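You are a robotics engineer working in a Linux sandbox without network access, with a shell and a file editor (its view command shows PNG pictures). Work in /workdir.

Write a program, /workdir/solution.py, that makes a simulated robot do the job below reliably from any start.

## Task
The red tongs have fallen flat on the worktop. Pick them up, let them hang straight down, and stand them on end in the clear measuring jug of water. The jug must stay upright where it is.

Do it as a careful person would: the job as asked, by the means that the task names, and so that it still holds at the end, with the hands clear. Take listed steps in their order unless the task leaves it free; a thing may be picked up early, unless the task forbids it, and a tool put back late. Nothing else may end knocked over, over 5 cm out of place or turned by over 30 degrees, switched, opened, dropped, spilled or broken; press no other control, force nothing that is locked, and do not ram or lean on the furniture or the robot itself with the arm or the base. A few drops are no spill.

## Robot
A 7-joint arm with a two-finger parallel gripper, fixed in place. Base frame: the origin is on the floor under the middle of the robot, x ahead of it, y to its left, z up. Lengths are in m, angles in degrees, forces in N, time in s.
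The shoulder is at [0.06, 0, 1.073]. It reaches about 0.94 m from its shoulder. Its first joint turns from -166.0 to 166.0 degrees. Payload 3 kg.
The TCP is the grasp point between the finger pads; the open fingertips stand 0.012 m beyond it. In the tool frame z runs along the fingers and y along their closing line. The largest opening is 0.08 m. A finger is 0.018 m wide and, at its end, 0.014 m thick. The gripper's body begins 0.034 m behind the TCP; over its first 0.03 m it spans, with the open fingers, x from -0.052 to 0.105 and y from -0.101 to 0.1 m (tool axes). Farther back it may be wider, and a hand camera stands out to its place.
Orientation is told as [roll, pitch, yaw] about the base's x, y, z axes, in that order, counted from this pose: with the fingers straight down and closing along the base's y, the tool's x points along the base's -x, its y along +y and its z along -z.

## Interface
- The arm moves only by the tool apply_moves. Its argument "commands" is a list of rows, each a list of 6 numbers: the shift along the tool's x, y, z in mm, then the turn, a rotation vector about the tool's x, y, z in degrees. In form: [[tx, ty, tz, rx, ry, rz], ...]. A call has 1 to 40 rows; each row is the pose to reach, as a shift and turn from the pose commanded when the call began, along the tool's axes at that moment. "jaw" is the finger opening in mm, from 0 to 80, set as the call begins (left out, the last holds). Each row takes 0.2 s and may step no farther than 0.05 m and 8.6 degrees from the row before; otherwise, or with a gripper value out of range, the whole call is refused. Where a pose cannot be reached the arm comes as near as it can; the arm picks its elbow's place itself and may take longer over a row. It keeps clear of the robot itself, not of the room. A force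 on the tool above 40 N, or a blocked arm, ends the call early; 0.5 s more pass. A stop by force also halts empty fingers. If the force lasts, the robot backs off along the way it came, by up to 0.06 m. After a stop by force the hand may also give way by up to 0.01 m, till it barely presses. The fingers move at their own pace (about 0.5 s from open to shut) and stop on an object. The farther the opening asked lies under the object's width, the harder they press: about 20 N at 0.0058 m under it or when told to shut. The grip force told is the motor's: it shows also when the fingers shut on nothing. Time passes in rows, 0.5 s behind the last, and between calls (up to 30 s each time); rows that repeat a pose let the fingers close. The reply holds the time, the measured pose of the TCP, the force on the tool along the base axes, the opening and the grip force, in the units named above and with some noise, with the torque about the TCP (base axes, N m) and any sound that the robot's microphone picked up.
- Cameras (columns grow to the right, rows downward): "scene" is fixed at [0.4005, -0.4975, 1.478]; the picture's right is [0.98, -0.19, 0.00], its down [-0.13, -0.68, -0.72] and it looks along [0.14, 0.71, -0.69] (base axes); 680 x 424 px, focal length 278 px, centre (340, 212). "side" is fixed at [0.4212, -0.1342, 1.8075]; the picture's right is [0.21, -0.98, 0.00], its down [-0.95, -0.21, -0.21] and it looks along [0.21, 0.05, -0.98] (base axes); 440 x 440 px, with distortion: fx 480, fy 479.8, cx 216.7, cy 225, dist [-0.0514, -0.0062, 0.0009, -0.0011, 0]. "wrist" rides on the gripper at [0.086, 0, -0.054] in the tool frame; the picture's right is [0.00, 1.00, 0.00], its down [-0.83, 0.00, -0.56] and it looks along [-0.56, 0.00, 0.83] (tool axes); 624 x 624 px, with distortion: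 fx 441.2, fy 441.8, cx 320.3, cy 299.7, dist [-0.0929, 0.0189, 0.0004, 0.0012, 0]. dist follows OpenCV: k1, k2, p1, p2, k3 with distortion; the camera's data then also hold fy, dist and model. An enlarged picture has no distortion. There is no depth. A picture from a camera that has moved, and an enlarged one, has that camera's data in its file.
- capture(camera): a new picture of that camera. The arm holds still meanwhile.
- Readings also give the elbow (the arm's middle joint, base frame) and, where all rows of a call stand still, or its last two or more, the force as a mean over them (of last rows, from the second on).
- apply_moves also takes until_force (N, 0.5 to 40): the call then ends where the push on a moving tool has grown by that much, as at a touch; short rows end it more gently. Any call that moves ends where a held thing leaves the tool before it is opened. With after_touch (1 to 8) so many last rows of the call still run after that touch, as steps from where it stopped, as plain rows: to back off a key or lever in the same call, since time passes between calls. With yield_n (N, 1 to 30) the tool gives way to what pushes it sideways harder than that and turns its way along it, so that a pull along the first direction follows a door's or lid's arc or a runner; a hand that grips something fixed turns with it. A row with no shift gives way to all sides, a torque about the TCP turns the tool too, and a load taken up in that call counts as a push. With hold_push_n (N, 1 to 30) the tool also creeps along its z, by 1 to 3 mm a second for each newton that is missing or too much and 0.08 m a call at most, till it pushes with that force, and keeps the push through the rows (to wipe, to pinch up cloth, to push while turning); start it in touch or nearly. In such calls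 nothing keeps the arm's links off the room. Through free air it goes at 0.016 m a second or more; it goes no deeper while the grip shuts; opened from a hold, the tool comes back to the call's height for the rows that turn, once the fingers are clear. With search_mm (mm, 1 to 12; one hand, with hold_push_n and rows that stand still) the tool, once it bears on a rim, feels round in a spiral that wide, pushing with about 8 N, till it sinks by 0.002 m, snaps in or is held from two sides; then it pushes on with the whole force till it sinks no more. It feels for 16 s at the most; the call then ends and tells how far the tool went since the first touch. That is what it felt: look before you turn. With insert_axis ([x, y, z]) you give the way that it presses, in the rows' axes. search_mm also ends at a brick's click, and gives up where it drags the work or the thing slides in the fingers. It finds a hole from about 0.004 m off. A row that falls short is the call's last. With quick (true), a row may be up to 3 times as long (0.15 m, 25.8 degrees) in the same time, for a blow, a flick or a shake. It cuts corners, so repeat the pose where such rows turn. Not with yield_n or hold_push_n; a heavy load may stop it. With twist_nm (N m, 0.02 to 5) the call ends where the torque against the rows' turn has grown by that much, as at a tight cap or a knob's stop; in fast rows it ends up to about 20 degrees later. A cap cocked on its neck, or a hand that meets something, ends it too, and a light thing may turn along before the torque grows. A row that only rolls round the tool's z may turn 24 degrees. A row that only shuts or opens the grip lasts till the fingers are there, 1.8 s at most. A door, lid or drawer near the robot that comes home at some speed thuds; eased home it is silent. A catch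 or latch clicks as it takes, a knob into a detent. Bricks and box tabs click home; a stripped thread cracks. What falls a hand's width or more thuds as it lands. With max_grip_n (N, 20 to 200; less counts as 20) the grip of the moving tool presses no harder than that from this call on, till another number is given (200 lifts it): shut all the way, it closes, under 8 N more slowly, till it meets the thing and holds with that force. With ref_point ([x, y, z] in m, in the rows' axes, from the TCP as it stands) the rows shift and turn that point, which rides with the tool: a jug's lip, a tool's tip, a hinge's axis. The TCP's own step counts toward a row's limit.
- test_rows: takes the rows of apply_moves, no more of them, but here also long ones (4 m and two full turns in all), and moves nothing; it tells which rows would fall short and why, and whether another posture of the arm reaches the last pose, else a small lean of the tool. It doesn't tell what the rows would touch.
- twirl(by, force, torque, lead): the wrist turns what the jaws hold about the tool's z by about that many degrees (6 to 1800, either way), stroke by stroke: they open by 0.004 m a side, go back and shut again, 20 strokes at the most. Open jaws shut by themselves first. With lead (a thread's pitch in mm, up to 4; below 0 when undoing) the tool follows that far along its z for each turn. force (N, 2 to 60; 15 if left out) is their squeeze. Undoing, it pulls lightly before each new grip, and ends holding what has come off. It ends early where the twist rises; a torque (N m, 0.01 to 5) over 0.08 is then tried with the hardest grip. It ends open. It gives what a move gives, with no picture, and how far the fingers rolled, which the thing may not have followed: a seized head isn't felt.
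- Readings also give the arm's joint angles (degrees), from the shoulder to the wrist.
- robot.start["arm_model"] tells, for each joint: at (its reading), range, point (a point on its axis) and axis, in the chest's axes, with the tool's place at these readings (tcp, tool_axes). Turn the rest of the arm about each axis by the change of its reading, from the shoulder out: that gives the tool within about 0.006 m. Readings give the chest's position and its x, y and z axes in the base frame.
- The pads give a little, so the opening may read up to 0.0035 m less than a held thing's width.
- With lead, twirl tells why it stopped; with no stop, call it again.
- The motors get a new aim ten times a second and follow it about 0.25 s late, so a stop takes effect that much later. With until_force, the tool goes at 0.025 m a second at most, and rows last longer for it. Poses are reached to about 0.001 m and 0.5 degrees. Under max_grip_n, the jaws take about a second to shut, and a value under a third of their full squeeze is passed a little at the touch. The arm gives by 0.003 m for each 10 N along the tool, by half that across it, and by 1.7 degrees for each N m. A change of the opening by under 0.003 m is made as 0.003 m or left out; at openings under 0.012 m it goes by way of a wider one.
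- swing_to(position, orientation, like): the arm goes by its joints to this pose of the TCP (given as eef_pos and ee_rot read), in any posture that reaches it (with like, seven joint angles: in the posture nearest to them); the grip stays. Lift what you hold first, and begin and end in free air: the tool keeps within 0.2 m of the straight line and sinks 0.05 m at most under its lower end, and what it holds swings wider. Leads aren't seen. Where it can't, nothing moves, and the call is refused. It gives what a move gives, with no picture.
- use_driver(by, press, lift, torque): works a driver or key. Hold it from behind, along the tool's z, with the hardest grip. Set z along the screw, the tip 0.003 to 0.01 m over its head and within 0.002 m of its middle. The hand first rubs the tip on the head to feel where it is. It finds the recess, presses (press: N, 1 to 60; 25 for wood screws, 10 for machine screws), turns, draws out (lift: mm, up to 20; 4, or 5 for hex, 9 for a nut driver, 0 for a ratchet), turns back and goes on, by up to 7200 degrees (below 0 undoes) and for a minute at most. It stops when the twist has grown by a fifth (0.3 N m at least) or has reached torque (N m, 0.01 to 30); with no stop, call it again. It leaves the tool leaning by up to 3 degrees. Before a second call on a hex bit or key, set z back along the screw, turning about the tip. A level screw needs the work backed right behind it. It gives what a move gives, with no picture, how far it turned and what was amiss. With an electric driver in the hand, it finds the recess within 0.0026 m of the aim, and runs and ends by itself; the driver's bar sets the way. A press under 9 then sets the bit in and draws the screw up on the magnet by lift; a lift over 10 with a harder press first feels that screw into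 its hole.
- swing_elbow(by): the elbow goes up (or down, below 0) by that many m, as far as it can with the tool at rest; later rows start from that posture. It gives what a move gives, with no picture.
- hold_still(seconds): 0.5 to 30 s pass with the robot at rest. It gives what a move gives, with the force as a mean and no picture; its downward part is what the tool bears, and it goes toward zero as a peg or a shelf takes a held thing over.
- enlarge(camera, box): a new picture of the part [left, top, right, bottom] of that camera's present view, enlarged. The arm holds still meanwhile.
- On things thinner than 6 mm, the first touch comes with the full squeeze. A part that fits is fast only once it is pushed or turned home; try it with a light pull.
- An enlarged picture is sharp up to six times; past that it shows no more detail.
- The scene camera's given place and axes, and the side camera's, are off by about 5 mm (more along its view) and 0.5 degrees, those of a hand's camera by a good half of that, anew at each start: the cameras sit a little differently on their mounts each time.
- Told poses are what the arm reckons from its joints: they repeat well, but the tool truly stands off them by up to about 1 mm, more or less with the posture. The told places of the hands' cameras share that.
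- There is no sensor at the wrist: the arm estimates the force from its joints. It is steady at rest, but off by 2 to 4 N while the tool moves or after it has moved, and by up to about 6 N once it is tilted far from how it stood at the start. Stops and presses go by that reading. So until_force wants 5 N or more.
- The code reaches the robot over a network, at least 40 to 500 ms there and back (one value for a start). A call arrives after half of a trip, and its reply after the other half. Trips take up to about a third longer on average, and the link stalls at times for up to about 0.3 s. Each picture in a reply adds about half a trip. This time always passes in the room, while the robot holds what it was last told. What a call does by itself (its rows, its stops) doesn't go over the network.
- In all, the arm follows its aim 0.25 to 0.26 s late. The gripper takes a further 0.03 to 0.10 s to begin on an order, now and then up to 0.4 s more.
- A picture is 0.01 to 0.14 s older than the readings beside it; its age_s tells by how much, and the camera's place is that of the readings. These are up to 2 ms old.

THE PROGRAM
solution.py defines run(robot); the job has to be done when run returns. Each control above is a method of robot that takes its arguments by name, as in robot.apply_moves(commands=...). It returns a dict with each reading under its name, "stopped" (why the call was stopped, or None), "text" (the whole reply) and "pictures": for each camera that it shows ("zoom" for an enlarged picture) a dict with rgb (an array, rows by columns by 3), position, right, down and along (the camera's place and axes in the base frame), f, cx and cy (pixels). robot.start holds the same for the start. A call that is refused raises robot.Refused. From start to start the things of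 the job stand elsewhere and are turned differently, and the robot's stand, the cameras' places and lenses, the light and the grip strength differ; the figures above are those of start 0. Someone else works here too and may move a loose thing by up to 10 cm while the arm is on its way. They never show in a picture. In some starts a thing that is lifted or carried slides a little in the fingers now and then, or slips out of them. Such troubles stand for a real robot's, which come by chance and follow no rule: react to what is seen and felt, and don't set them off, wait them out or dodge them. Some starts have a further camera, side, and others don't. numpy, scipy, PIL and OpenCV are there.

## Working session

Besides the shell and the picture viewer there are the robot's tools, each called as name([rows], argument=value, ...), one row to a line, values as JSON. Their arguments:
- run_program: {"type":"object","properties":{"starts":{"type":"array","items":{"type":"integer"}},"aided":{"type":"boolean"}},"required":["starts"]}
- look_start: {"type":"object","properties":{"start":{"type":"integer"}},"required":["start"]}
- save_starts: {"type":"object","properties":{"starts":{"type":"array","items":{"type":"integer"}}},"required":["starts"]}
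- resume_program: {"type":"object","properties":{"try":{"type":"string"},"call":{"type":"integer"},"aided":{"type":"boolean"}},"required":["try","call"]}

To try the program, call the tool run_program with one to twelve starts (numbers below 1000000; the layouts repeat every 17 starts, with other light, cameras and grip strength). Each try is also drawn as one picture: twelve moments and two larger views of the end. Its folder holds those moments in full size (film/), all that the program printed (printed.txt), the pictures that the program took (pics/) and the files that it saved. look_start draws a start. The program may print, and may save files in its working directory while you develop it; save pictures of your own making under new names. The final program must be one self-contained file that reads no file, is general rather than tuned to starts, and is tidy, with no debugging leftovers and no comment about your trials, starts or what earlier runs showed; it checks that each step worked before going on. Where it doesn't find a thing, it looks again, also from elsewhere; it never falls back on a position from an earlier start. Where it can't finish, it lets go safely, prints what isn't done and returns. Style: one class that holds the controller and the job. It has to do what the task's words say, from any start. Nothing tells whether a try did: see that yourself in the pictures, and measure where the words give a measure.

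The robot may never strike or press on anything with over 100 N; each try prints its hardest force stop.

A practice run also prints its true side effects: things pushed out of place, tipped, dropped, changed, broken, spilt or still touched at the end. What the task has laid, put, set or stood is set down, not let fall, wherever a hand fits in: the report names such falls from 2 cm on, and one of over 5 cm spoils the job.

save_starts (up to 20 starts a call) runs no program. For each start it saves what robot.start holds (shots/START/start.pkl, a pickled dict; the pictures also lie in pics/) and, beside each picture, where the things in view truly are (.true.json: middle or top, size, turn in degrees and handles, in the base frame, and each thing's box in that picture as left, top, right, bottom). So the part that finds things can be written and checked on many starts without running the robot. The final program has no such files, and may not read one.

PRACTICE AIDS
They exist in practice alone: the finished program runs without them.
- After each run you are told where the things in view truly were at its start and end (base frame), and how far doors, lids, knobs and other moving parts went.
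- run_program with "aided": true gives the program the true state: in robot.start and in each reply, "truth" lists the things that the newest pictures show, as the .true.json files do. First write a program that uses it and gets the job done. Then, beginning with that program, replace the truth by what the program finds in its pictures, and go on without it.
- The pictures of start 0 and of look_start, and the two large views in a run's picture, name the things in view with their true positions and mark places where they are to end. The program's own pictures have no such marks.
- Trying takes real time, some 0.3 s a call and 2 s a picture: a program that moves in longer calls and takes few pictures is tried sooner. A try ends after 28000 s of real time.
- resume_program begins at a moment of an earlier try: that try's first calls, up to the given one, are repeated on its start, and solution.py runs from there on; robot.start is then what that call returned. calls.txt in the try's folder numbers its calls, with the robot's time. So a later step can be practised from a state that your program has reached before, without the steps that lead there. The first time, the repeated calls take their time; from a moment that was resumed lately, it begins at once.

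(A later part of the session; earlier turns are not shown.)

```bash
cd /workdir; sed -n 1,420p core.py
```

```text
"""Pick up the red tongs, let them hang straight down and stand them in the jug.

Everything is found with the wrist camera. If need be, the tongs are first laid
where there is room and reach. They are pinched lightly by the hinge and raised on
their tips, so that they swing down between the fingers; then they are gripped,
hung plumb and lowered onto the jug's floor. Whenever they leave the fingers, the
program looks for them again and goes on from how they lie.

The tongs' frame has its origin in the hinge, x toward the tips, y across the
arms and z along the hinge pin. Lengths are in m, angles in degrees.
"""
from itertools import product

import cv2
import numpy as np
from scipy.ndimage import map_coordinates
from scipy.optimize import minimize
from scipy.spatial.transform import Rotation

UP = np.array([0.0, 0.0, 1.0])
FINGERS_DOWN = np.diag([-1.0, 1.0, -1.0])

# The arm: wrist to TCP, the last joint's offset, shoulder to wrist at most.
HAND_LENGTH, WRIST_OFFSET, MAX_SPAN = 0.207, 0.088, 0.70
ROLL_MIDDLE, ROLL_TRAVEL = -45.0, 156.0
# The outermost points of the hand's body and camera, in the tool frame.
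HAND_POINTS = np.array([*product((-0.04, 0.04), np.linspace(-0.1, 0.1, 5), (-0.034, -0.09)),
                        *product((0.105,), (-0.025, 0.025), (-0.034, -0.08)), (0.075, 0, -0.034)])
# The outline of an open fingertip as the wrist camera sees it, in the tool frame.
FINGERTIP = 0.001 * np.array([
    (9.3, 49.1, 8.9), (9.3, 38.6, 8.8), (7.7, 37.9, 7.8), (6.0, 38.4, 6.6), (3.6, 37.7, 7.4),
    (0.4, 37.4, 6.4), (-1.4, 37.3, 4.0), (-1.9, 37.5, 1.2), (-2.6, 39.2, -0.4), (-5.2, 38.7, -1.0),
    (-6.3, 39.2, -6.6), (-6.5, 47.4, -6.7), (8.9, 47.9, -5.9), (10.0, 48.7, -6.4)])

# The tongs: hinge to tips, half their thickness, each arm's angle when free and when shut.
LENGTH, HALF_THICK, OPEN, SHUT = 0.26, 0.015, 6.2, 1.0
TONGS_POINTS = np.array([(-0.02, 0, 0), (0.05, 0, 0), (0.12, 0, 0), (0.19, 0.03, 0),
                         (0.19, -0.03, 0), (0.26, 0.035, 0), (0.26, -0.035, 0)])
# Their red parts: sections of an arm (x, half width, half height), and turned parts (radius, z).
SLEEVE = ((0.0229, 0.0019, 0.0071), (0.1594, 0.0019, 0.0071))
PADDLE = ((0.2084, 0.0013, 0.0057), (0.221, 0.0013, 0.0107), (0.2365, 0.0013, 0.0126),
          (0.252, 0.001, 0.0088), (0.2595, 0.0007, 0.0025))
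RING = ((0.0038, 0), (0.0049, 0.002), (0.0073, 0.002), (0.0084, 0), (0.0073, -0.002), (0.0049, -0.002))
CAP = ((0.008, 0.0094), (0.008, 0.014), (0.0059, 0.0152))
# Their steel hinge, which hides some of the red.
BARREL, RIVET = ((0.0072, -0.0094), (0.0072, 0.0094)), ((0.0036, 0.0152),)
# The pinch: its place along the tongs, its height, the jaws' gap (mm), how far they swing.
PINCH_AT, PINCH_HEIGHT, PINCH_JAW, SWING = 0.0185, 0.025, 17.7, 60.0

# The jug: heights over the worktop, and radii (the last one takes in the handle).
JUG_FLOOR, WATER_LEVEL, JUG_RIM = 0.004, 0.089, 0.145
WATER_RADIUS, RIM_RADIUS, JUG_RADIUS = 0.054, 0.057, 0.115
# The tongs are let go leaning this much, with their tips this far off the jug's middle.
FINAL_LEAN, FINAL_OFFSET = 1.0, 0.012

# The height allowed for other things, and the room left under hanging and beside lying tongs.
CLUTTER_HEIGHT, CARRY_HEIGHT, SWEEP_MARGIN = 0.08, 0.03, 0.04
# Lying tongs are shifted low over bare worktop, or else over everything.
LOW_LIFT, HIGH_LIFT = 0.04, JUG_RIM + 0.04
# The map of the worktop.
MAP_CORNER, MAP_CELL, MAP_SIZE = np.array([-1.1, -1.2]), 0.005, 480
# The jaws' usual gap (mm), and the reading under which they are shut on nothing.
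WORK_JAW, EMPTY_GAP = 56.0, 0.002
ALONGS = (0.02, 0.05, 0.08, 0.11, 0.14, 0.18, 0.22)
# The job is given up after so many steps, or after so many in a row that get no hold of the tongs.
MAX_STEPS, MAX_MISSES = 60, 10


def turn(axes, angles):
    """Rotation matrices for turns about fixed axes; the angles may be arrays."""
    angles = np.stack(np.broadcast_arrays(*angles), -1).astype(float)
    flat = Rotation.from_euler(axes, angles.reshape(-1, len(axes)), degrees=True)
    return flat.as_matrix().reshape(angles.shape[:-1] + (3, 3))


def turn_about(vector):
    """The rotation matrix for a rotation vector."""
    return Rotation.from_rotvec(vector, degrees=True).as_matrix()


def hand(yaw, pitch=0.0):
    """Tool axes with the camera looking toward yaw; pitch raises the camera's side."""
    return turn("yz", (pitch, yaw)) @ FINGERS_DOWN


def heading(angle):
    angle = np.radians(angle)
    return np.stack([np.cos(angle), np.sin(angle), np.zeros_like(angle)], -1)


def bearing(vector):
    return np.degrees(np.arctan2(vector[..., 1], vector[..., 0]))


def wrap(angle):
    return (angle + 180) % 360 - 180


def leaning(azimuth, angle):
    """The turn that leans an upright thing at this azimuth toward the robot."""
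    return turn_about(angle * np.cross(heading(azimuth), UP))


def level_distance(a, b):
    return np.linalg.norm((a - b)[..., :2], axis=-1)


def angle_between(axes_a, axes_b):
    return np.degrees(Rotation.from_matrix(axes_a.T @ axes_b).magnitude())


def place(points, origin, axes):
    """Body points (n, 3) in the base frame, for any array of poses: (..., n, 3)."""
    return origin[..., None, :] + points @ np.swapaxes(axes, -1, -2)


def disc(radius):
    return cv2.getStructuringElement(cv2.MORPH_ELLIPSE, (2 * radius + 1, 2 * radius + 1))


def blur(image, sigma):
    return cv2.GaussianBlur(image, (0, 0), sigma)


def project(view, points):
    q = (points - view["eye"]) @ view["lens"].T
    return q[..., :2] / np.maximum(q[..., 2:], 0.01)


def sample(image, uv, order=0, outside=0.0):
    rows_and_columns = [uv[..., 1].ravel(), uv[..., 0].ravel()]
    return map_coordinates(image, rows_and_columns, order=order, cval=outside).reshape(uv.shape[:-1])


def remounted(view, shift, twist):
    """The view with its camera shifted, and turned about the TCP (both in tool axes)."""
    position, axes = view["tool"]
    spin = turn_about(axes @ twist)
    return dict(view, eye=position + spin @ (view["eye"] - position) + axes @ shift, lens=view["lens"] @ spin.T)


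def from_above(view, image, height, corner, cell, size):
    """The image laid on a level plane; its columns run along x, its rows along y."""
    plane = np.c_[[cell, 0, 0], [0, cell, 0], np.r_[corner[:2], height] - view["eye"]]
    return cv2.warpPerspective(image, view["lens"] @ plane, (size, size),
                               flags=cv2.INTER_LINEAR | cv2.WARP_INVERSE_MAP)


def arm_offset(along, spread):
    """How far an arm of the tongs stands off their middle line."""
    return 0.0064 + along * np.tan(np.radians(spread))


def on_arms(stations):
    """Points on both arms of the free tongs."""
    return np.array([(x, side * arm_offset(x, OPEN), 0) for x in stations for side in (1, -1)])


def jaw_around(along):
    """The jaws' gap (mm) that clears the free tongs at a place along them."""
    return float(np.clip(2000 * arm_offset(along, OPEN) + 32, WORK_JAW, 78))


def place_in_hand(position, tool, swing, along, off=0.0):
    """The pose of tongs that are gripped at along and off from their hinge, and swung down by swing."""
    axes = tool @ FINGERS_DOWN @ turn("y", (swing,))
    return position - axes @ (along, 0, off), axes


def draw_tongs(view, hinge, axes, spread, box):
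    """The red parts of the tongs as the view would show them inside the box."""
    left, top, width, height = box
    canvas = np.zeros((3 * height, 3 * width), np.uint8)

    def fill(points, shade=255):
        uv = np.clip(project(view, place(points, hinge, axes)) - (left, top), -2000, 2000)
        cv2.fillConvexPoly(canvas, cv2.convexHull(np.int32(np.round((3 * uv + 1) * 16))), shade, cv2.LINE_8, 4)

    def turned_part(profile):
        return np.concatenate([radius * circle + z * facing for radius, z in profile])

    circle = heading(np.arange(0.0, 360, 22.5))
    facing = UP * np.sign((view["eye"] - hinge) @ axes[:, 2])
    fill(turned_part(CAP) * (1, 1, -1))
    for side in (1, -1):
        for sections in (SLEEVE, PADDLE):
            fill(np.array([(x, side * arm_offset(x, spread) + i * y, j * z)
                           for x, y, z in sections for i in (1, -1) for j in (1, -1)]))
    fill(turned_part(BARREL), 0)
    tube = np.array([[(-0.0131, 0, z) + radius * spoke for radius, z in RING] for spoke in circle])
    for piece in np.concatenate([tube, np.roll(tube, 1, 0)], 1):
        fill(piece)
    fill(turned_part(CAP))
    fill(turned_part(RIVET), 0)
    return cv2.resize(canvas, (width, height), interpolation=cv2.INTER_AREA) / np.float32(255)


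def probe_tongs(views, hinges, axes):
    """A quick score, about 0 to 1, for many poses of the free tongs at once."""
    red = place(on_arms([-0.01, 0.025, 0.05, 0.075, 0.1, 0.125, 0.153, 0.214, 0.235, 0.254]), hinges, axes)
    plain = place(on_arms([-0.04, 0.173, 0.195, 0.275]), hinges, axes)
    return np.mean([sample(v["strips"], project(v, red), outside=0.3).mean(-1)
                    - 0.5 * sample(v["red"], project(v, plain)).mean(-1) for v in views], 0)


def fit_tongs(views, hinge, axes, spread, freedom):
    """Refine a pose of the tongs; returns hinge, axes, spread and how well it matches (0 to 1).

    freedom: the likely error of the shift along and the turn about each axis, and of spread.
    """
    patches = []
    for view in views:
        drawn = draw_tongs(view, hinge, axes, spread, (0, 0) + view["red"].shape[::-1])
        weight = cv2.dilate(np.float32(drawn > 0), np.ones((61, 61))) * view["seen"]
        left, top, width, height = box = cv2.boundingRect(np.uint8(weight > 0))
        if (drawn * weight).sum() > 200:
            part = np.s_[top:top + height, left:left + width]
            patches.append((view, box, weight[part], view["red"][part] * weight[part]))
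    if not patches:
        return hinge, axes, spread, 0.0

    def pose(x):
        return hinge + axes @ x[:3], axes @ turn_about(x[3:6])

    def drawing(x, sigma):
        return np.concatenate([blur(draw_tongs(view, *pose(x), spread + x[6], box) * weight, sigma).ravel()
                               for view, box, weight, _ in patches])

    free = np.flatnonzero(freedom)
    prior = np.diag(4 / np.array(freedom)[free] ** 2)
    steps = np.diag([0.0007, 0.0007, 0.0007, 2.0, 0.3, 0.3, 0.15])[free]
    x = np.zeros(7)
    for sigma in (9, 7, 5, 3, 2, 1, 1):
        shown = np.concatenate([blur(red, sigma).ravel() for *_, red in patches])
        slopes = np.array([(drawing(x + s, sigma) - drawing(x - s, sigma)) / (2 * s.sum()) for s in steps], float)
        x[free] -= np.linalg.solve(slopes @ slopes.T + prior, slopes @ (drawing(x, sigma) - shown) + prior @ x[free])
    drawn = drawing(x, 1)
    return *pose(x), spread + x[6], float(drawn @ shown / np.sqrt((drawn @ drawn) * (shown @ shown) + 1))


class TongsJob:
    """The controller and the job."""

    def __init__(self, robot):
        self.robot = robot
        self.reading = robot.start
        self.sync()
        self.shoulder = np.add(robot.start["chest position"], robot.start["arm_model"]["point"][0])
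        self.mount = []               # corrections of the wrist camera's told pose
        self.top = None               # the worktop's height
        self.edge = self.gap = None   # maps: distance to the worktop's edge, and to things on it
        self.room = None              # and to the nearer of the two
        self.jug = None               # the middle of the jug's foot
        self.tongs = None             # hinge and axes, as last seen
        self.grip = None              # the same in the tool frame, while they hang in the fingers
        self.way = []                 # the hand's poses while it raised and turned them
        self.slack = 0.0              # what their place may lack; it grows as they are shifted

    # ------------------------------------------------------------------ moving

    def sync(self):
        self.position = np.array(self.reading["eef_pos"], float)
        self.axes = turn("xyz", self.reading["ee_rot"]) @ FINGERS_DOWN

    def follow(self, poses, step=0.04, **options):
        """Move the TCP through poses on straight lines. False if it was refused, stopped or fell short."""
        rows, (position, axes) = [], (self.position, self.axes)
        for goal, goal_axes in poses:
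            twist = Rotation.from_matrix(axes.T @ goal_axes).as_rotvec(degrees=True)
            count = int(np.ceil(max(np.linalg.norm(goal - position) / step, np.linalg.norm(twist) / 7.5, 1)))
            rows += [(position + (goal - position) * t, axes @ turn_about(twist * t))
                     for t in np.arange(1, count + 1) / count]
            position, axes = goal, goal_axes
        for batch in np.array_split(np.arange(len(rows)), -(-len(rows) // 22)):
            commands = [np.r_[1000 * self.axes.T @ (rows[i][0] - self.position),
                              Rotation.from_matrix(self.axes.T @ rows[i][1]).as_rotvec(degrees=True)].tolist()
                        for i in batch]
            try:
                self.reading = self.robot.apply_moves(commands=commands, **options)
            except self.robot.Refused:
                return False
            self.position, self.axes = rows[batch[-1]]
            arrived = np.linalg.norm(self.position - self.reading["eef_pos"]) < 0.008 and not self.reading["stopped"]
            if self.reading["stopped"] or "out of reach" in self.reading["text"]:
                self.sync()
            if not arrived:
                return False
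        return True

    def go(self, position, axes=None, **options):
        return self.follow([(position, self.axes if axes is None else axes)], **options)

    def rest(self, rows=2, **options):
        return self.follow([(self.position, self.axes)] * rows, **options)

    def set_jaw(self, millimetres):
        self.rest(4, jaw=float(millimetres))

    def holds(self):
        return EMPTY_GAP < self.reading["opening"] < 0.04 and self.reading["grip_force"] > 2

    def azimuth(self, point):
        return bearing(point - self.shoulder)

    def posture(self, position, axes):
        """The distance from shoulder to wrist and the last joint's angle, for poses of the TCP."""
        x, y, z = np.moveaxis(np.einsum("...ji,...j->...i", axes, self.shoulder - position), -1, 0)
        roll = wrap(-np.degrees(np.arctan2(y, x)) - ROLL_MIDDLE) + ROLL_MIDDLE
        return np.hypot(np.hypot(x, y) - WRIST_OFFSET, z + HAND_LENGTH), roll

    def strain(self, position, axes, margin=0.0):
        """How far poses lie beyond the arm's reach or the wrist's range; 5 degrees count as 1 cm."""
        span, roll = self.posture(position, axes)
        return np.maximum(0, margin + np.maximum(span - MAX_SPAN, 0.002 * (abs(roll - ROLL_MIDDLE) - ROLL_TRAVEL)))

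    def drawn_in(self, position, axes):
        """The pose, moved level toward the shoulder until it is in reach."""
        inward = -0.004 * heading(self.azimuth(position))
        while self.posture(position, axes)[0] > MAX_SPAN + 0.004 and level_distance(position, self.shoulder) > 0.4:
            position = position + inward
        return position, axes

    def vertical(self, position, axes, start, end):
        """Poses over position from one height to another, kept in reach."""
        heights = np.linspace(start, end, int(abs(end - start) / 0.035) + 2)
        return [self.drawn_in(np.r_[position[:2], z], axes) for z in heights]

    def rise(self, height):
        if self.position[2] < height - 0.005:
            self.follow(self.vertical(self.position, self.axes, self.position[2], height)[1:])

    def travel(self, position, axes):
        """Take the empty hand to a pose high over the worktop."""
        self.rise(position[2])
        sweep = self.azimuth(position) - self.azimuth(self.position)
        if abs(sweep) > 50:
            self.follow([(self.shoulder + spun @ (self.position - self.shoulder), spun @ self.axes)
                         for spun in turn("z", (np.linspace(0, sweep, 12)[1:],))])
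        position, axes = self.drawn_in(position, axes)
        joints = self.reading["joint angles"]
        roll = float(self.posture(position, axes)[1])
        if abs(roll - joints[6]) < 25 and abs(joints[2]) < 15 and level_distance(position, self.position) < 0.3:
            return self.go(position, axes)
        orientation = Rotation.from_matrix(axes @ FINGERS_DOWN).as_euler("xyz", degrees=True)
        try:
            self.reading = self.robot.swing_to(position=position.tolist(), orientation=orientation.tolist(),
                                               like=[float(self.azimuth(position)), 10, 0, 90, 0, 60, roll])
        except self.robot.Refused:
            return self.go(position, axes)
        self.sync()
        return self.go(position, axes)

    def back_off(self):
        """Draw the fingers straight back; they open first unless they are shut on nothing."""
        self.grip = None
        if EMPTY_GAP < self.reading["opening"] < (WORK_JAW - 3) / 1000:
            self.set_jaw(WORK_JAW)
        self.go(*self.drawn_in(self.position - 0.07 * self.axes[:, 2], self.axes), step=0.02)

    # ------------------------------------------------------------------ seeing

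    def look(self):
        """A picture from the wrist camera, free of distortion, with its colour maps."""
        self.rest(1)
        picture = self.robot.capture(camera="wrist")["pictures"]["wrist"]
        height, width = picture["rgb"].shape[:2]
        lens = np.array([[picture["f"], 0, picture["cx"]],
                         [0, picture.get("fy", picture["f"]), picture["cy"]], [0, 0, 1]])
        wider = lens @ np.diag([0.95, 0.95, 1])
        x, y = cv2.initUndistortRectifyMap(lens, np.array(picture.get("dist", np.zeros(5)), float),
                                           None, wider, (width, height), cv2.CV_32FC1)
        rgb = cv2.remap(np.ascontiguousarray(picture["rgb"]), x, y, cv2.INTER_CUBIC, borderMode=cv2.BORDER_REPLICATE)
        position, axes = np.array(self.reading["eef_pos"]), turn("xyz", self.reading["ee_rot"]) @ FINGERS_DOWN
        view = {"eye": np.array(picture["position"]), "tool": (position, axes),
                "lens": wider @ np.array([picture["right"], picture["down"], picture["along"]]),
                "log": np.log(blur(np.float32(rgb), 0.6) + 12)}
        for correction in self.mount:
            view = remounted(view, *correction)
        frame = np.float32((x > 0) & (x < width - 1) & (y > 0) & (y < height - 1))
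        seen = frame.copy()
        inner = self.reading["opening"] / 2
        finger = [(-0.0035, 0.015, 0.013), (-0.0035, 0.019, -0.007), (0.004, 0.035, -0.035)]
        for side in (1, -1):
            for piece in (finger[:2], finger[1:]):
                corners = np.array([(x, side * (inner + y), z)
                                    for *ys, z in piece for y in ys for x in (-0.011, 0.011)])
                outline = np.int32(np.clip(project(view, place(corners, position, axes)), -3000, 3000))
                cv2.fillConvexPoly(seen, cv2.convexHull(outline), 0)
        r, g, b = np.moveaxis(view["log"], -1, 0)
        red = r - g - 0.5 * abs(g - b)
        red = np.clip((red - np.median(red) - 0.08) / 0.7, 0, 1)
        strips = blur(cv2.dilate(cv2.morphologyEx(red, cv2.MORPH_TOPHAT, np.ones((41, 41))), disc(3)), 2)
        grey = (r + g + b) / 3
        view.update(frame=frame, seen=seen, red=red, strips=np.where(seen > 0, strips, 0.3), grey=grey,
                    teal=blur(g - r, 1), grain=(blur(grey, 1) - blur(grey, 3)) * seen)
        view["speckle"] = cv2.medianBlur(np.uint8(np.minimum(2000 * abs(view["grain"]), 255)), 17) / np.float32(2000)
        return view

    def look_down(self, azimuth, radius):
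        """Look straight down on the worktop from well above it."""
        position = self.shoulder + np.clip(radius - 0.08, 0.45, 0.76) * heading(azimuth) + 0.215 * UP
        self.travel(position, hand(azimuth + 180, 34))
        return self.look()

    def look_around(self, point):
        """Two views of a place, from either side."""
        if self.reading["opening"] <= EMPTY_GAP:
            self.set_jaw(WORK_JAW)
        sides = (9, -9) if self.azimuth(self.position) > self.azimuth(point) else (-9, 9)
        return [self.look_down(self.azimuth(point) + side, level_distance(point, self.shoulder)) for side in sides]

    def correct_mount(self, views, shift, twist):
        self.mount.append((shift, twist))
        views[:] = [remounted(view, shift, twist) for view in views]

    def calibrate(self, views):
        """Correct the camera's place by where the open fingertips show in its pictures."""
        view, (position, axes) = views[-1], views[-1]["tool"]
        grey = np.median([v["grey"] for v in views], 0)
        sides = (np.roll(FINGERTIP, -1, 0) - FINGERTIP) / 6
```

```bash
cd /workdir; sed -n 420,740p core.py
```

```text
        sides = (np.roll(FINGERTIP, -1, 0) - FINGERTIP) / 6
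        starts = np.concatenate([FINGERTIP + i * sides for i in range(6)])
        ends = starts + np.tile(sides, (6, 1))
        mirror = np.array([1, -1, 1])
        starts, ends = (place(p, position, axes) for p in (np.r_[starts, ends * mirror], np.r_[ends, starts * mirror]))
        along = project(view, ends) - project(view, starts)
        lengths = np.linalg.norm(along, axis=1)
        inward = along[:, ::-1] * (1, -1) / lengths[:, None]

        def contrast(errors, image, reach):
            uv = project(view, (starts + ends) / 2 - (errors @ axes.T)[..., None, :])
            steps = sample(image, uv - reach * inward, 1) - sample(image, uv + reach * inward, 1)
            return np.clip(steps, -0.6, 0.6) @ lengths / lengths.sum()

        errors = np.mgrid[-12:13, -12:13, -12:13].reshape(3, -1).T / 1000
        scores = contrast(errors, blur(grey, 2), 3)
        if scores.max() < 0.4:
            return
        rough, sharp = errors[scores.argmax()], blur(grey, 1.2)
        error = minimize(lambda e: -contrast(e, sharp, 0.5), rough, method="Nelder-Mead",
                         options={"initial_simplex": rough + 0.0005 * np.eye(4, 3), "xatol": 2e-5}).x
        self.correct_mount(views, error, np.zeros(3))

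    def measure_height(self, views):
        """Find the worktop's height and the camera's tilt for which neighbouring views agree best."""
        pairs = sorted(zip(views, views[1:]), key=lambda pair: -min(v["speckle"].mean() for v in pair))[:3]

        def agreement(height, twist):
            total = 0
            for a, b in pairs:
                corner = (a["eye"] + b["eye"]) / 2 - 0.27
                plans = (from_above(remounted(v, np.zeros(3), twist), v["grain"], height, corner, 0.002, 270)
                         for v in (a, b))
                total += float(np.vdot(*(np.clip(plan, -0.1, 0.1) for plan in plans)))
            return total

        rough = max(self.shoulder[2] + np.arange(-0.4, 0.0, 0.003), key=lambda height: agreement(height, np.zeros(3)))
        best = minimize(lambda x: -agreement(rough + x[0] / 100, x[1:]), np.zeros(4), method="Nelder-Mead",
                        options={"initial_simplex": 0.3 * np.eye(5, 4), "xatol": 0.01, "fatol": 1}).x
        self.top = rough + best[0] / 100
        self.correct_mount(views, np.zeros(3), best[1:])

    def map_worktop(self, views):
        """Map the bare worktop, where neighbouring views show the same grain. Before it is open floor."""
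        def plan(view, name):
            return from_above(view, view[name], self.top, MAP_CORNER, MAP_CELL / 2, 2 * MAP_SIZE)

        def smooth(image):
            return blur(image, 3.5)[::2, ::2]

        def signed_distance(mask):
            inside, outside = (cv2.distanceTransform(np.uint8(m), cv2.DIST_L2, 5) for m in (mask, ~mask))
            return MAP_CELL * (inside - outside)

        seen = [plan(v, "seen") for v in views]
        grain = [np.clip(plan(v, "grain"), -0.06, 0.06) for v in views]
        speckled = smooth(sum((plan(v, "speckle") - 0.02) * s for v, s in zip(views, seen))) > 0
        agree = smooth(sum((a * b - 0.15 * (a * a + b * b)) * s * t
                           for a, b, s, t in zip(grain, grain[1:], seen, seen[1:]))) >= 0
        bare = np.uint8(speckled & agree)
        for operation, radius in ((cv2.MORPH_OPEN, 3), (cv2.MORPH_CLOSE, 7), (cv2.MORPH_OPEN, 9)):
            bare = cv2.morphologyEx(bare, operation, disc(radius))
        _, labels = cv2.connectedComponents(bare)
        bare = labels == np.bincount(labels[labels > 0], minlength=2)[1:].argmax() + 1
        cells = MAP_CORNER + MAP_CELL * np.dstack(np.meshgrid(np.arange(MAP_SIZE), np.arange(MAP_SIZE)))
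        radius = level_distance(cells, self.shoulder[:2])
        sector = np.int32(bearing(cells - self.shoulder[:2]) + 180)
        front = np.full(361, np.inf)
        np.minimum.at(front, sector[bare], radius[bare])
        self.room = signed_distance(bare)
        self.edge = signed_distance(radius >= front[sector])
        self.gap = signed_distance(bare | (radius < front[sector] + 0.04))

    def spot_jug(self, view, near, reach):
        """The jug's place near a point, by the teal disc of its water, and a score from 0 to 1."""
        cell = 0.002
        size, corner, level = int(2 * (reach + 0.06) / cell), near[:2] - reach - 0.06, self.top + WATER_LEVEL
        teal = blur(from_above(view, view["teal"], level, corner, cell, size), 0.75)
        clear = cv2.erode(from_above(view, view["seen"] * (view["red"] < 0.15), level, corner, cell, size), disc(2))
        dx, dy = (cv2.Sobel(teal, -1, *order) / (8 * cell) for order in ((1, 0), (0, 1)))
        scale = clear / (np.hypot(dx, dy) + 4)
        y, x = np.mgrid[-30:31, -30:31]
        distance = np.hypot(x, y) + 1e-6
        ring = np.clip(1 - abs(distance - WATER_RADIUS / cell), 0, 1)
        ring /= ring.sum()
        across, down, shown = (cv2.filter2D(image, -1, kernel, borderType=cv2.BORDER_CONSTANT) for image, kernel in
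                               ((dx * scale, ring * x / distance), (dy * scale, ring * y / distance), (clear, ring)))
        score = -(across + down) / np.maximum(shown, 0.75)
        row, column = np.unravel_index(score.argmax(), score.shape)
        return np.r_[corner + cell * np.array([column, row]), self.top], score.max()

    def spot_tongs(self, views):
        """The tongs in these views, lying flat, on edge, upright or in the jug; None if not there."""
        yaws = np.arange(0.0, 360, 3)
        anchor = np.array([0.09, arm_offset(0.09, OPEN), 0])
        rays = []
        for view in views:
            rows, columns = np.nonzero((view["strips"][::4, ::4] > 0.6) & (view["red"][::4, ::4] > 0.5))
            pixels = np.c_[4 * columns, 4 * rows, np.ones(len(rows))][::len(rows) // 500 + 1]
            rays.append((view["eye"], pixels @ np.linalg.inv(view["lens"]).T))
        guesses = []
        for roll, pitch, height in ((0, 0, HALF_THICK), (90, -OPEN, 0.009), (0, 90, LENGTH)):
            axes = turn("xyz", (roll, pitch, yaws))
            anchors = axes @ anchor
            level = self.top + height + anchors[0, 2]
            points = np.concatenate([eye + ray * (level - eye[2]) / ray[:, 2:] for eye, ray in rays])
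            guesses.append((points[:, None] - anchors, axes))
        if self.jug is not None:
            roll, pitch, yaw = np.mgrid[0:180:20, 62:86:4, 0:360:10].reshape(3, -1)
            axes = turn("xyz", (roll, pitch, yaw))
            tips = self.jug + np.mgrid[-2:3, -2:3, 0:1].reshape(3, -1).T * 0.01 + JUG_FLOOR * UP
            guesses.append((tips[:, None] - LENGTH * axes[:, :, 0], axes))
        freedom = (0.02, 0.02, 0.02, 20, 10, 10, 0) if len(views) > 1 else (0.02, 0.02, 0, 0, 0, 10, 0)
        best, best_match = None, 0.7
        for hinges, axes in guesses:
            if len(hinges):
                scores = probe_tongs(views, hinges, axes)
                i, j = np.unravel_index(scores.argmax(), scores.shape)
                if scores[i, j] > 0.5:
                    *pose, _, match = fit_tongs(views, hinges[i, j], axes[j], OPEN, freedom)
                    if 0.45 < match < 0.9:
                        *pose, _, match = fit_tongs(views, *pose, OPEN, freedom)
                    if match > best_match:
                        best, best_match = tuple(pose), match
        return best

    def survey(self, radius, everywhere=False):
        """Look over the worktop as far as it goes, and map it. True if tongs and jug were seen."""
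        self.set_jaw(80)
        views = {}
        for azimuths, leading in ((range(22, -67, -22), np.s_[:, -200:]), (range(44, 133, 22), np.s_[:, :200])):
            for azimuth in azimuths:
                view = views[azimuth] = self.look_down(azimuth, radius)
                if not everywhere and (view["speckle"][leading] > 0.02).mean() < 0.2:
                    break
        views = [views[azimuth] for azimuth in sorted(views)]
        if max((v["speckle"] > 0.02).mean() for v in views) < 0.1:
            return False
        self.calibrate(views)
        self.measure_height(views)
        self.map_worktop(views)
        self.jug = self.tongs = None
        sightings = sorted((self.spot_jug(v, v["eye"], 0.35) for v in views), key=lambda found: -found[1])
        for point, score in sightings[:3]:
            if score < 0.65:
                above = self.look_down(self.azimuth(point), level_distance(point, self.shoulder) + 0.03)
                point, score = self.spot_jug(above, point, 0.12)
            if score > 0.52:
                self.jug = point
                break
        sightings = [(pose, v) for v in views if (pose := self.spot_tongs([v]))]
        sightings.sort(key=lambda found: level_distance(self.middle(found[0]), found[1]["eye"]))
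        for pose, _ in sightings:
            if self.find_tongs(self.middle(pose)):
                break
        return self.jug is not None and self.tongs is not None

    def find_tongs(self, near):
        """Look for the tongs, and for the jug if it shows, around a point."""
        views = self.look_around(near)
        if self.jug is not None:
            point, score = max((self.spot_jug(v, self.jug, 0.13) for v in views), key=lambda found: found[1])
            if score > 0.55:
                self.jug = point
        self.tongs = self.spot_tongs(views)
        return self.tongs is not None

    def tongs_stayed(self, tolerance):
        """Look again from close by and refine the pose. False if the tongs are not where they were."""
        hinge, axes = self.tongs
        plumb = np.eye(3)[abs(axes[2]).argmax()]
        *pose, _, match = fit_tongs([self.look()], hinge, axes, OPEN, np.r_[0.02 * (1 - plumb), 10 * plumb, 0])
        if match < 0.7:
            return False
        self.tongs = tuple(pose)
        return np.linalg.norm(pose[0] - hinge) < tolerance and angle_between(pose[1], axes) < 800 * tolerance

    def measure_grip(self, view):
        """See how the tongs hang in the fingers. False if they are not there."""
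        if not self.holds():
            return False
        view = dict(view, seen=view["frame"])
        position, tool = view["tool"]
        small = dict(view, lens=np.diag([0.25, 0.25, 1]) @ view["lens"])
        shown = blur(view["red"], 6)[::4, ::4]

        def likeness(pose):
            drawn = blur(draw_tongs(small, *pose, SHUT, (0, 0) + shown.shape[::-1]), 1.5)
            return np.vdot(drawn, shown) / np.sqrt(np.vdot(drawn, drawn) + 1)

        def grips():
            if self.grip is not None:
                yield self.held()
            for swings in ((SWING, SWING - 6, SWING + 6), range(20, 111, 5)):
                choices = product(swings, np.arange(-0.003, 0.035, 0.005), (-0.006, -0.001, 0.004))
                yield max((place_in_hand(position, tool, *choice) for choice in choices), key=likeness)

        fits = []
        for guess in grips():
            fits.append(fit_tongs([view], *guess, SHUT, (0.01, 0.002, 0.005, 3, 5, 2, 3)))
            if fits[-1][3] > 0.9:
                break
        hinge, axes, spread, match = max(fits, key=lambda fit: fit[3])
        if match < 0.7:
            return False
        around_tips = np.zeros_like(view["seen"])
        cv2.circle(around_tips, np.int32(project(view, hinge + 0.23 * axes[:, 0])).tolist(), 60, 1, -1)
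        view["seen"] = view["seen"] * around_tips
        *pose, _, match = fit_tongs([view], hinge, axes, spread, (0, 0, 0, 0, 5, 2, 2))
        if match > 0.6:
            hinge, axes = pose
        self.grip = tool.T @ (hinge - position), tool.T @ axes
        return True

    # ---------------------------------------------------------------- planning

    @staticmethod
    def middle(pose):
        return pose[0] + 0.12 * pose[1][:, 0]

    @staticmethod
    def on_map(grid, points):
        return sample(grid, (points[..., :2] - MAP_CORNER) / MAP_CELL, outside=-1.0)

    def crowding(self, points, margin=0.0):
        """How far the worst of a body's points (..., n, 3) reaches into the jug's or other things' room."""
        height = points[..., 2] - self.top
        jug = (JUG_RADIUS + 0.01 + margin - level_distance(points, self.jug)) * (height < JUG_RIM + 0.015)
        others = (margin - self.on_map(self.gap, points)) * (height < CLUTTER_HEIGHT)
        return np.maximum(0, np.maximum(3 * jug, others).max(-1))

    def hand_trouble(self, position, axes, margin=0.0):
        """Zero for poses of the hand that are in reach and clear of the worktop and all things on it."""
        points = place(HAND_POINTS, position, axes)
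        too_low = np.maximum(0, self.top + 0.02 - points[..., 2].min(-1))
        return 3 * self.strain(position, axes, margin) + self.crowding(points, margin) + 20 * too_low

    def swing_point(self, hinge, yaw, angle):
        """Where the pinch is when the tongs are raised by angle on their tips."""
        lever, angle = LENGTH - PINCH_AT - 0.013, np.radians(angle)
        along = PINCH_AT + lever * (1 - np.cos(angle))
        return hinge * (1, 1, 0) + along * heading(yaw) + (self.top + PINCH_HEIGHT + lever * np.sin(angle)) * UP

    def swing_trouble(self, hinge, yaw, margin=0.0):
        """Zero where flat tongs can be raised on their tips and turned, their hinge never toward the edge."""
        axes = hand(yaw)
        trouble = 3 * self.strain(self.swing_point(hinge, yaw, 0) + 0.05 * UP, axes, margin)
        for angle in (0, 15, 30, SWING + 5):
            trouble = np.maximum(trouble, self.hand_trouble(self.swing_point(hinge, yaw, angle), axes, margin))
        points = place(TONGS_POINTS, hinge, turn("z", (yaw,)))
        overhang = np.maximum(0, 0.025 + 2 * margin - self.on_map(self.room, points[..., 1:, :]).min(-1))
        inland, tips_inland = self.on_map(self.edge, hinge), self.on_map(self.edge, hinge + LENGTH * heading(yaw))
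        exposed = np.maximum(0, np.maximum(0.1, tips_inland - 0.04) + 2 * margin - inland)
        long_turn = 0.002 * np.maximum(0, self.posture(hinge, axes)[1] + 20)
        return trouble + overhang + exposed + long_turn + self.crowding(points, margin)

    def shift_path(self, start, tool, end, spin, lift):
        """Places and turns of the hand that shifts the lying tongs; it draws away from the jug first."""
        points = np.r_[place(TONGS_POINTS, *self.tongs), place(HAND_POINTS, start, tool)]
        nearest = points[level_distance(points, self.jug).argmin()] - self.jug
        via = start + max(0.0, JUG_RADIUS + 0.015 - np.hypot(*nearest[:2])) * heading(bearing(nearest))
        stages = [(0, 0.015)] + [(t, lift) for t in np.linspace(0, 1, 13)]
        return [(via + t * (end - via) + height * UP, turn("z", (t * spin,))) for t, height in stages]

    def good_places(self):
        """Places where the tongs could be raised well, as turns, hinges and costs."""
        yaw = bearing(self.tongs[1][:, 0])
        dx, dy, spin = np.mgrid[-0.4:0.41:0.02, -0.4:0.41:0.02, -180:181:10].reshape(3, -1)
        middles = self.middle(self.tongs) * (1, 1, 0) + np.c_[dx, dy, 0 * dx + self.top + HALF_THICK]
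        hinges = middles - 0.12 * heading(yaw + spin)
        room = np.minimum(self.on_map(self.room, middles), self.on_map(self.room, hinges + 0.22 * heading(yaw + spin)))
        cost = (20 * self.swing_trouble(hinges, yaw + spin, 0.012) + 0.5 * np.hypot(dx, dy) + 0.0005 * abs(spin)
                - 1.5 * np.minimum(room, 0.12))
        best = np.argsort(cost)[:2000]
        return spin[best], hinges[best], cost[best]

    def good_grasps(self):
        """Grasps along the lying tongs, each with the hand's best lean: (cost, along, tool axes)."""
        roll, pitch = np.mgrid[-24:25:12, -36:37:12].reshape(2, -1)
        for along, flip in product(ALONGS, (0, 180)):
            tools = self.face_up(self.tongs[1]) @ turn("yx", (pitch, roll)) @ hand(flip)
            points = np.array([self.grasp_point(along, tool) for tool in tools])
            cost = 25 * self.hand_trouble(points, tools, 0.005) + 0.003 * np.hypot(roll, pitch)
            yield cost.min() + 30 * (along - 0.08) ** 2, along, tools[cost.argmin()]

    def plan_shift(self):
        """The best way to lay the tongs in a good place: (along, tool axes, new hinge, turn, lift)."""
        hinge, axes = self.tongs
        spin, hinges, place_cost = self.good_places()
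        plans = []
        for (grasp_cost, along, tool), lift in product(self.good_grasps(), (LOW_LIFT, HIGH_LIFT)):
            start = self.grasp_point(along, tool)
            ends = hinges + turn("z", (spin,)) @ (start - hinge)
            roll = self.posture(start, tool)[1] - spin + wrap(self.azimuth(ends) - self.azimuth(start))
            cost = (place_cost + grasp_cost + 4 * lift + 25 * self.hand_trouble(ends, turn("z", (spin,)) @ tool, 0.005)
                    + 0.1 * np.maximum(0, abs(roll - ROLL_MIDDLE) - ROLL_TRAVEL))
            for position, spun in self.shift_path(start, tool, ends, spin, lift):
                points = place(TONGS_POINTS - (along, 0, 0), position, spun @ axes)
                exposed = np.maximum(0, 0.08 - self.on_map(self.edge, points[:, 2]))
                grazing = np.maximum(0, SWEEP_MARGIN - self.on_map(self.gap, points).min(-1))
                moving = np.concatenate([points, place(HAND_POINTS, position, spun @ tool)], 1)
                cost += (20 * self.crowding(moving, 0.01) + 10 * self.strain(position, spun @ tool)
                         + 0.5 * exposed + (20 if lift == LOW_LIFT else 1.5) * grazing)
            i = cost.argmin()
            plans.append((cost[i], along, tool, hinges[i], spin[i], lift))
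        return min(plans, key=lambda plan: plan[0])[1:]

    def plan_way(self):
        """Poses that take the held tongs to a place beside the jug that is clear and far from the edge."""
        pivot = (self.position + self.tips()) / 2
        dx, dy, bow = np.mgrid[-0.36:0.37:0.02, -0.36:0.37:0.02, -0.12:0.13:0.04].reshape(3, -1)
        shifts = (self.jug - pivot) * (1, 1, 0) + np.c_[dx, dy, 0 * dx]
        bows = bow[:, None] * heading(self.azimuth(pivot + shifts / 2))
        roll = self.posture(self.position, self.axes)[1]
        spin = roll + 165 + wrap(self.azimuth(pivot + shifts) - self.azimuth(self.position))
        stations = place(np.array([(x, 0, 0) for x in (0.14, 0.2, LENGTH)]), *self.grip)
        cost, paths = 0.3 * abs(bow), []
        for t in np.linspace(0, 1, 17)[1:]:
            spun = turn("z", (t * spin,))
            position = pivot + t * shifts + np.sin(np.pi * t) * bows + spun @ (self.position - pivot)
            axes = spun @ self.axes
```

```bash
cd /workdir; sed -n 740,1040p core.py
```

```text
            axes = spun @ self.axes
            points = place(stations, position, axes)
            beyond_hinge = np.minimum(self.on_map(self.edge, position + 0.16 * axes[:, :, 0]), 0.12)
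            room = np.minimum(self.on_map(self.room, points).min(-1), 0.08)
            cost += 10 * self.strain(position, axes) + 3 * self.crowding(points, 0.02) - 0.3 * room - beyond_hinge
            paths.append((position, axes))
        plumb = position * (1, 1, 0) + self.top * UP
        cost += (30 * self.crowding(plumb[:, None], 0.04) + level_distance(plumb, self.jug)
                 - 3 * np.minimum(self.on_map(self.edge, plumb), 0.22) - np.minimum(self.on_map(self.gap, plumb), 0.1))
        best = cost.argmin()
        return [(position[best], axes[best]) for position, axes in paths]

    @staticmethod
    def face_up(axes):
        """The tongs look the same from both faces: their axes with z upward."""
        return axes if axes[2, 2] >= 0 else axes * (1, -1, -1)

    def grasp_point(self, along, tool):
        """The TCP for a firm grasp of lying tongs, high enough for the lower fingertip."""
        hinge, axes = self.tongs
        point = hinge + along * axes[:, 0]
        lowest = self.top + 0.003 + abs(tool[2]) @ (0.009, jaw_around(along) / 2000 + 0.005, 0.012)
        return np.r_[point[:2], max(point[2], lowest)]

    def hanging(self, tips, lean=0.0):
        """The hand's pose that has the held tongs hang to a point, leaning toward the robot by lean."""
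        axes = turn("yz", (90 + lean, self.azimuth(tips) + 180))
        tool = axes @ self.grip[1].T
        return tips - LENGTH * axes[:, 0] - tool @ self.grip[0], tool

    def hanging_in_reach(self, tips, least=0.0):
        """The same with the least lean that the reach allows; in the jug, clear of its rim."""
        depth = max(0.0, self.top + JUG_RIM - tips[2]) if level_distance(tips, self.jug) < RIM_RADIUS else 0.0
        for lean in np.arange(least, 40):
            inward = min(FINAL_OFFSET * least / FINAL_LEAN, RIM_RADIUS - 0.016 - depth * np.tan(np.radians(lean)))
            pose = self.hanging(tips - inward * heading(self.azimuth(tips)), lean)
            if self.posture(*pose)[0] < MAX_SPAN + 0.004:
                break
        return pose

    def held(self):
        """Hinge and axes of the held tongs."""
        return self.position + self.axes @ self.grip[0], self.axes @ self.grip[1]

    def tips(self):
        hinge, axes = self.held()
        return hinge + LENGTH * axes[:, 0]

    def carry_level(self):
        return max(self.tips()[2], self.top + CARRY_HEIGHT)

    def in_jug(self):
        """True if both arms go down inside the rim to the jug's floor."""
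        arms = place(on_arms((0.12, LENGTH)), *self.tongs)
        return level_distance(arms, self.jug).max() < RIM_RADIUS + 0.009 and arms[:, 2].min() < self.top + 0.03

    # ------------------------------------------------------------------- steps

    def reach_down(self, grasp, jaw=WORK_JAW, looks=3):
        """Bring the open fingers around lying tongs, looking again on the way; grasp() gives the pose."""
        position, axes = grasp()
        self.set_jaw(jaw)
        self.travel(np.r_[position[:2], self.top + 0.32], axes)
        for height, tolerance in ((0.16, 0.014), (0.055, 0.008), (0.0, 0.007))[:looks]:
            position, axes = grasp()
            path = self.vertical(position, axes, self.position[2], position[2] + height)
            guard = {"until_force": 9} if height < 0.1 else {}
            if not (self.follow(path, **guard) and self.tongs_stayed(tolerance)):
                return False
        return self.go(*grasp(), until_force=9)

    def shift_tongs(self):
        """Lay the tongs where there is room and reach to raise them."""
        along, tool, new_hinge, spin, lift = self.plan_shift()
        first = self.tongs[1]
        new_axes = turn("z", (bearing(first[:, 0]) + spin,))

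        def grasp():
            axes = turn("z", (bearing(self.tongs[1][:, 0]) - bearing(first[:, 0]),)) @ tool
            return self.grasp_point(along, axes), axes

        if not self.reach_down(grasp, jaw_around(along)):
            return
        self.set_jaw(0)
        self.rest()
        start, tool = self.position, self.axes
        change = new_axes @ self.face_up(self.tongs[1]).T
        end = new_hinge + change @ (start - self.tongs[0]) + 0.002 * UP
        path = self.shift_path(start, tool, end, spin, lift)
        self.way = [(start, tool)] + [self.drawn_in(position, spun @ tool) for position, spun in path]
        if self.holds() and self.follow(self.way[1:], step=0.02) and self.holds():
            self.go(end, change @ tool, step=0.005, until_force=8)
        if not self.holds():
            return
        if self.position[2] < end[2] + 0.012:
            self.tongs = new_hinge, new_axes
            self.slack = min(0.04, self.slack + 0.006)
        else:
            self.lay_down()
        self.set_jaw(jaw_around(along))

    def topple(self):
        """Tip tongs that rest on one arm back onto their face."""
        def astride():
            hinge, axes = self.tongs
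            poses = [(np.r_[(hinge + along * axes[:, 0])[:2], self.top + 0.015 + 0.22 * along],
                      hand(bearing(axes[:, 0]) + skew))
                     for skew, along in product((0, 180, 35, -35, 145, -145), (0.12, 0.22, 0.02))]
            return min(poses, key=lambda pose: self.hand_trouble(*pose))

        if self.reach_down(astride, 76, looks=1):
            ends = [self.position + 0.065 * heading(bearing(self.tongs[1][:, 0]) + side) for side in (90, -90)]
            self.go(min(ends, key=lambda end: 5 * self.hand_trouble(end, self.axes) - self.on_map(self.room, end)),
                    step=0.008, until_force=8)

    def pinch(self):
        """Close the fingers lightly, so that the tongs can swing between them."""
        self.set_jaw(PINCH_JAW + 10)
        self.set_jaw(PINCH_JAW)
        return self.holds() and 1000 * self.reading["opening"] > PINCH_JAW - 1

    def grip_firmly(self):
        """Shut the fingers on upright tongs. True if these are felt and seen in them."""
        self.set_jaw(0)
        self.rest()
        return self.measure_grip(self.look())

    def take_upright(self):
        """Pick up tongs that stand on their tips."""
        def grasp():
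            hinge, axes = self.tongs
            tools = [axes * face @ turn("y", (-swing,)) @ FINGERS_DOWN for swing in (SWING, 75, 90)
                     for face in ((1, 1, 1), (1, -1, -1))]
            position = hinge + 0.016 * axes[:, 0]
            return position, min(tools, key=lambda tool: self.strain(position - 0.05 * tool[:, 2], tool, 0.005))

        self.set_jaw(WORK_JAW)
        position, tool = grasp()
        self.travel(position - 0.14 * tool[:, 2], tool)
        for distance, tolerance in ((0.1, 0.015), (0.045, 0.008)):
            position, tool = grasp()
            if not (self.go(position - distance * tool[:, 2], tool) and self.tongs_stayed(tolerance)):
                return False
        self.way = [grasp()]
        return self.follow(self.way, step=0.012) and self.pinch() and self.lift_clear() and self.grip_firmly()

    def lift_clear(self):
        """Lift upright tongs to over the rim's height; they lean in where the reach ends."""
        tips, path = self.tongs[0] + LENGTH * self.tongs[1][:, 0], []
        for lift in np.linspace(0, JUG_RIM + CARRY_HEIGHT, 10)[1:]:
            for lean in range(40):
                spun = leaning(self.azimuth(tips), lean)
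                pose = tips + lift * UP + spun @ (self.position - tips), spun @ self.axes
                if self.posture(*pose)[0] < MAX_SPAN + 0.004:
                    break
            path.append(pose)
        self.way += path
        return self.follow(path, step=0.02) and self.holds()

    def raise_tongs(self):
        """Pinch the tongs by the hinge, raise them on their tips so that they swing down, and grip."""
        def grasp():
            yaw = bearing(self.tongs[1][:, 0])
            return self.swing_point(self.tongs[0], yaw, 0), hand(yaw)

        if not (self.reach_down(grasp) and self.pinch()):
            return False
        hinge, yaw = self.tongs[0], bearing(self.tongs[1][:, 0])
        self.way = [(self.swing_point(hinge, yaw, angle), self.axes) for angle in np.arange(0, SWING + 1, 4)]
        return self.follow(self.way) and self.holds() and self.grip_firmly()

    def bring_near(self):
        """Take the slanting tongs to the jug's side, low over bare worktop, and turn their tips toward the robot."""
        axes = hand(bearing(-self.axes[:, 0]))
        tips = np.r_[self.tips()[:2], self.carry_level()]
        position = tips - axes @ self.axes.T @ (self.tips() - self.position)
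        if not (self.go(*self.drawn_in(position, axes), step=0.015) and self.holds()):
            return False
        path = self.plan_way()
        self.way += path
        return self.follow(path, step=0.03) and self.measure_grip(self.look())

    def hang_straight(self):
        """Tilt the hand until the tongs are seen to hang straight down."""
        tips = np.r_[self.position[:2], self.carry_level()]
        for _ in range(4):
            self.go(*self.hanging_in_reach(tips), step=0.02)
            if not self.measure_grip(self.look()):
                return False
            if angle_between(self.hanging_in_reach(tips)[1], self.axes) < 3:
                return True
        return False

    def carry_to(self, point):
        """Lift the tips over the rim's height and take them across to a point."""
        start, end = self.tips(), np.r_[point[:2], self.top + JUG_RIM + CARRY_HEIGHT]
        lifted = np.r_[start[:2], end[2]]
        tips = np.r_[np.linspace(start, lifted, int(abs(end[2] - start[2]) / 0.02) + 2)[1:],
                     np.linspace(lifted, end, int(level_distance(start, end) / 0.025) + 2)[1:]]
        return self.follow([self.hanging_in_reach(p) for p in tips], step=0.03) and self.holds()

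    def over_jug(self, tolerance):
        """Look, and note how the tongs hang and where the jug is. True if their tips are over its middle."""
        view = self.look()
        if not self.measure_grip(view):
            return False
        point, score = self.spot_jug(view, self.jug, 0.16)
        if score < 0.48:
            return False
        self.jug = point
        return level_distance(self.tips(), point) < tolerance

    def lower_into_jug(self):
        """Lower the tips until they touch the jug's floor, checking the grip on the way."""
        floor, rim = self.top + JUG_FLOOR, self.top + JUG_RIM

        def pose(height):
            lean = np.interp(height, (floor + 0.02, floor + 0.06), (FINAL_LEAN, 0))
            return self.hanging_in_reach(np.r_[self.jug[:2], height], lean)

        if not (self.follow([pose(rim + 0.025), pose(rim - 0.025)], step=0.01, until_force=8) and self.over_jug(0.025)):
            return False
        self.follow([pose(z) for z in np.linspace(rim - 0.03, floor + 0.02, 12)], until_force=8)
        for _ in range(3):
            if not (self.measure_grip(self.look()) and self.tips()[2] < floor + 0.04):
                return False
            self.follow([pose(floor - 0.002)], step=0.002, until_force=5)
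            if self.tips()[2] < floor + 0.015:
                return self.holds()
        return False

    def stand_in_jug(self):
        """Take the gripped tongs into the jug. True when they rest on its floor, ready to be let go."""
        self.slack = 0.0
        if not (self.bring_near() and self.hang_straight()):
            return False
        origin = self.tips()
        for attempt in range(1, 9):
            if self.carry_to(self.jug) and self.over_jug(0.012) and self.lower_into_jug():
                return True
            if attempt % 2 == 0 and self.holds():
                self.carry_to(origin)
                self.over_jug(0)
            if not self.holds():
                break
        return False

    def let_go(self):
        """Open in small steps, so that the tongs spread and settle on their tips between the fingers."""
        for jaw in np.arange(1000 * self.reading["opening"] + 5, 34, 3.5):
            self.set_jaw(jaw)

    def lay_down(self):
        """Take the tongs back the way they came, until they rest where they were."""
        gaps = [np.linalg.norm(p - self.position) + 0.002 * angle_between(a, self.axes) for p, a in self.way]
        self.follow(self.way[int(np.argmin(gaps))::-1], step=0.015, until_force=12)
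        self.grip = None

    def next_step(self):
        """Do what the tongs' pose calls for, and clear the hand. Returns where to look for them then."""
        hinge, axes = self.tongs
        self.way = []
        upright, tilt = axes[2, 0] < -0.8, np.degrees(np.arccos(min(1.0, abs(axes[2, 2]))))
        if not upright and tilt > 50:
            self.topple()
        elif not upright and (tilt > 6 or self.swing_trouble(hinge, bearing(axes[:, 0])) > 0.002 + self.slack):
            self.shift_tongs()
        elif (self.take_upright() if upright else self.raise_tongs()) and self.stand_in_jug():
            self.let_go()
        elif self.holds() and self.way:
            self.lay_down()
        near = self.middle(self.tongs if self.grip is None else self.held())
        self.back_off()
        return near

    def search(self):
        """Survey the worktop; if that fails, farther out, and then all around."""
        return self.survey(0.7) or self.survey(0.85) or self.survey(0.6, everywhere=True)

    def run(self):
        """Look, act and look again, until the tongs are seen to stand in the jug."""
        found, misses = self.search(), 0
        for _ in range(MAX_STEPS):
            if not found or self.in_jug() or misses == MAX_MISSES:
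                break
            found = self.find_tongs(self.next_step()) or self.search()
            misses = 0 if self.way else misses + 1
        if not found:
            print("Not done: I can't see the tongs or the jug.")
        elif not self.in_jug():
            print("Not done: the tongs don't stand in the jug.")
        else:
            print("Done: the tongs stand in the jug.")


def run(robot):
    TongsJob(robot).run()
```

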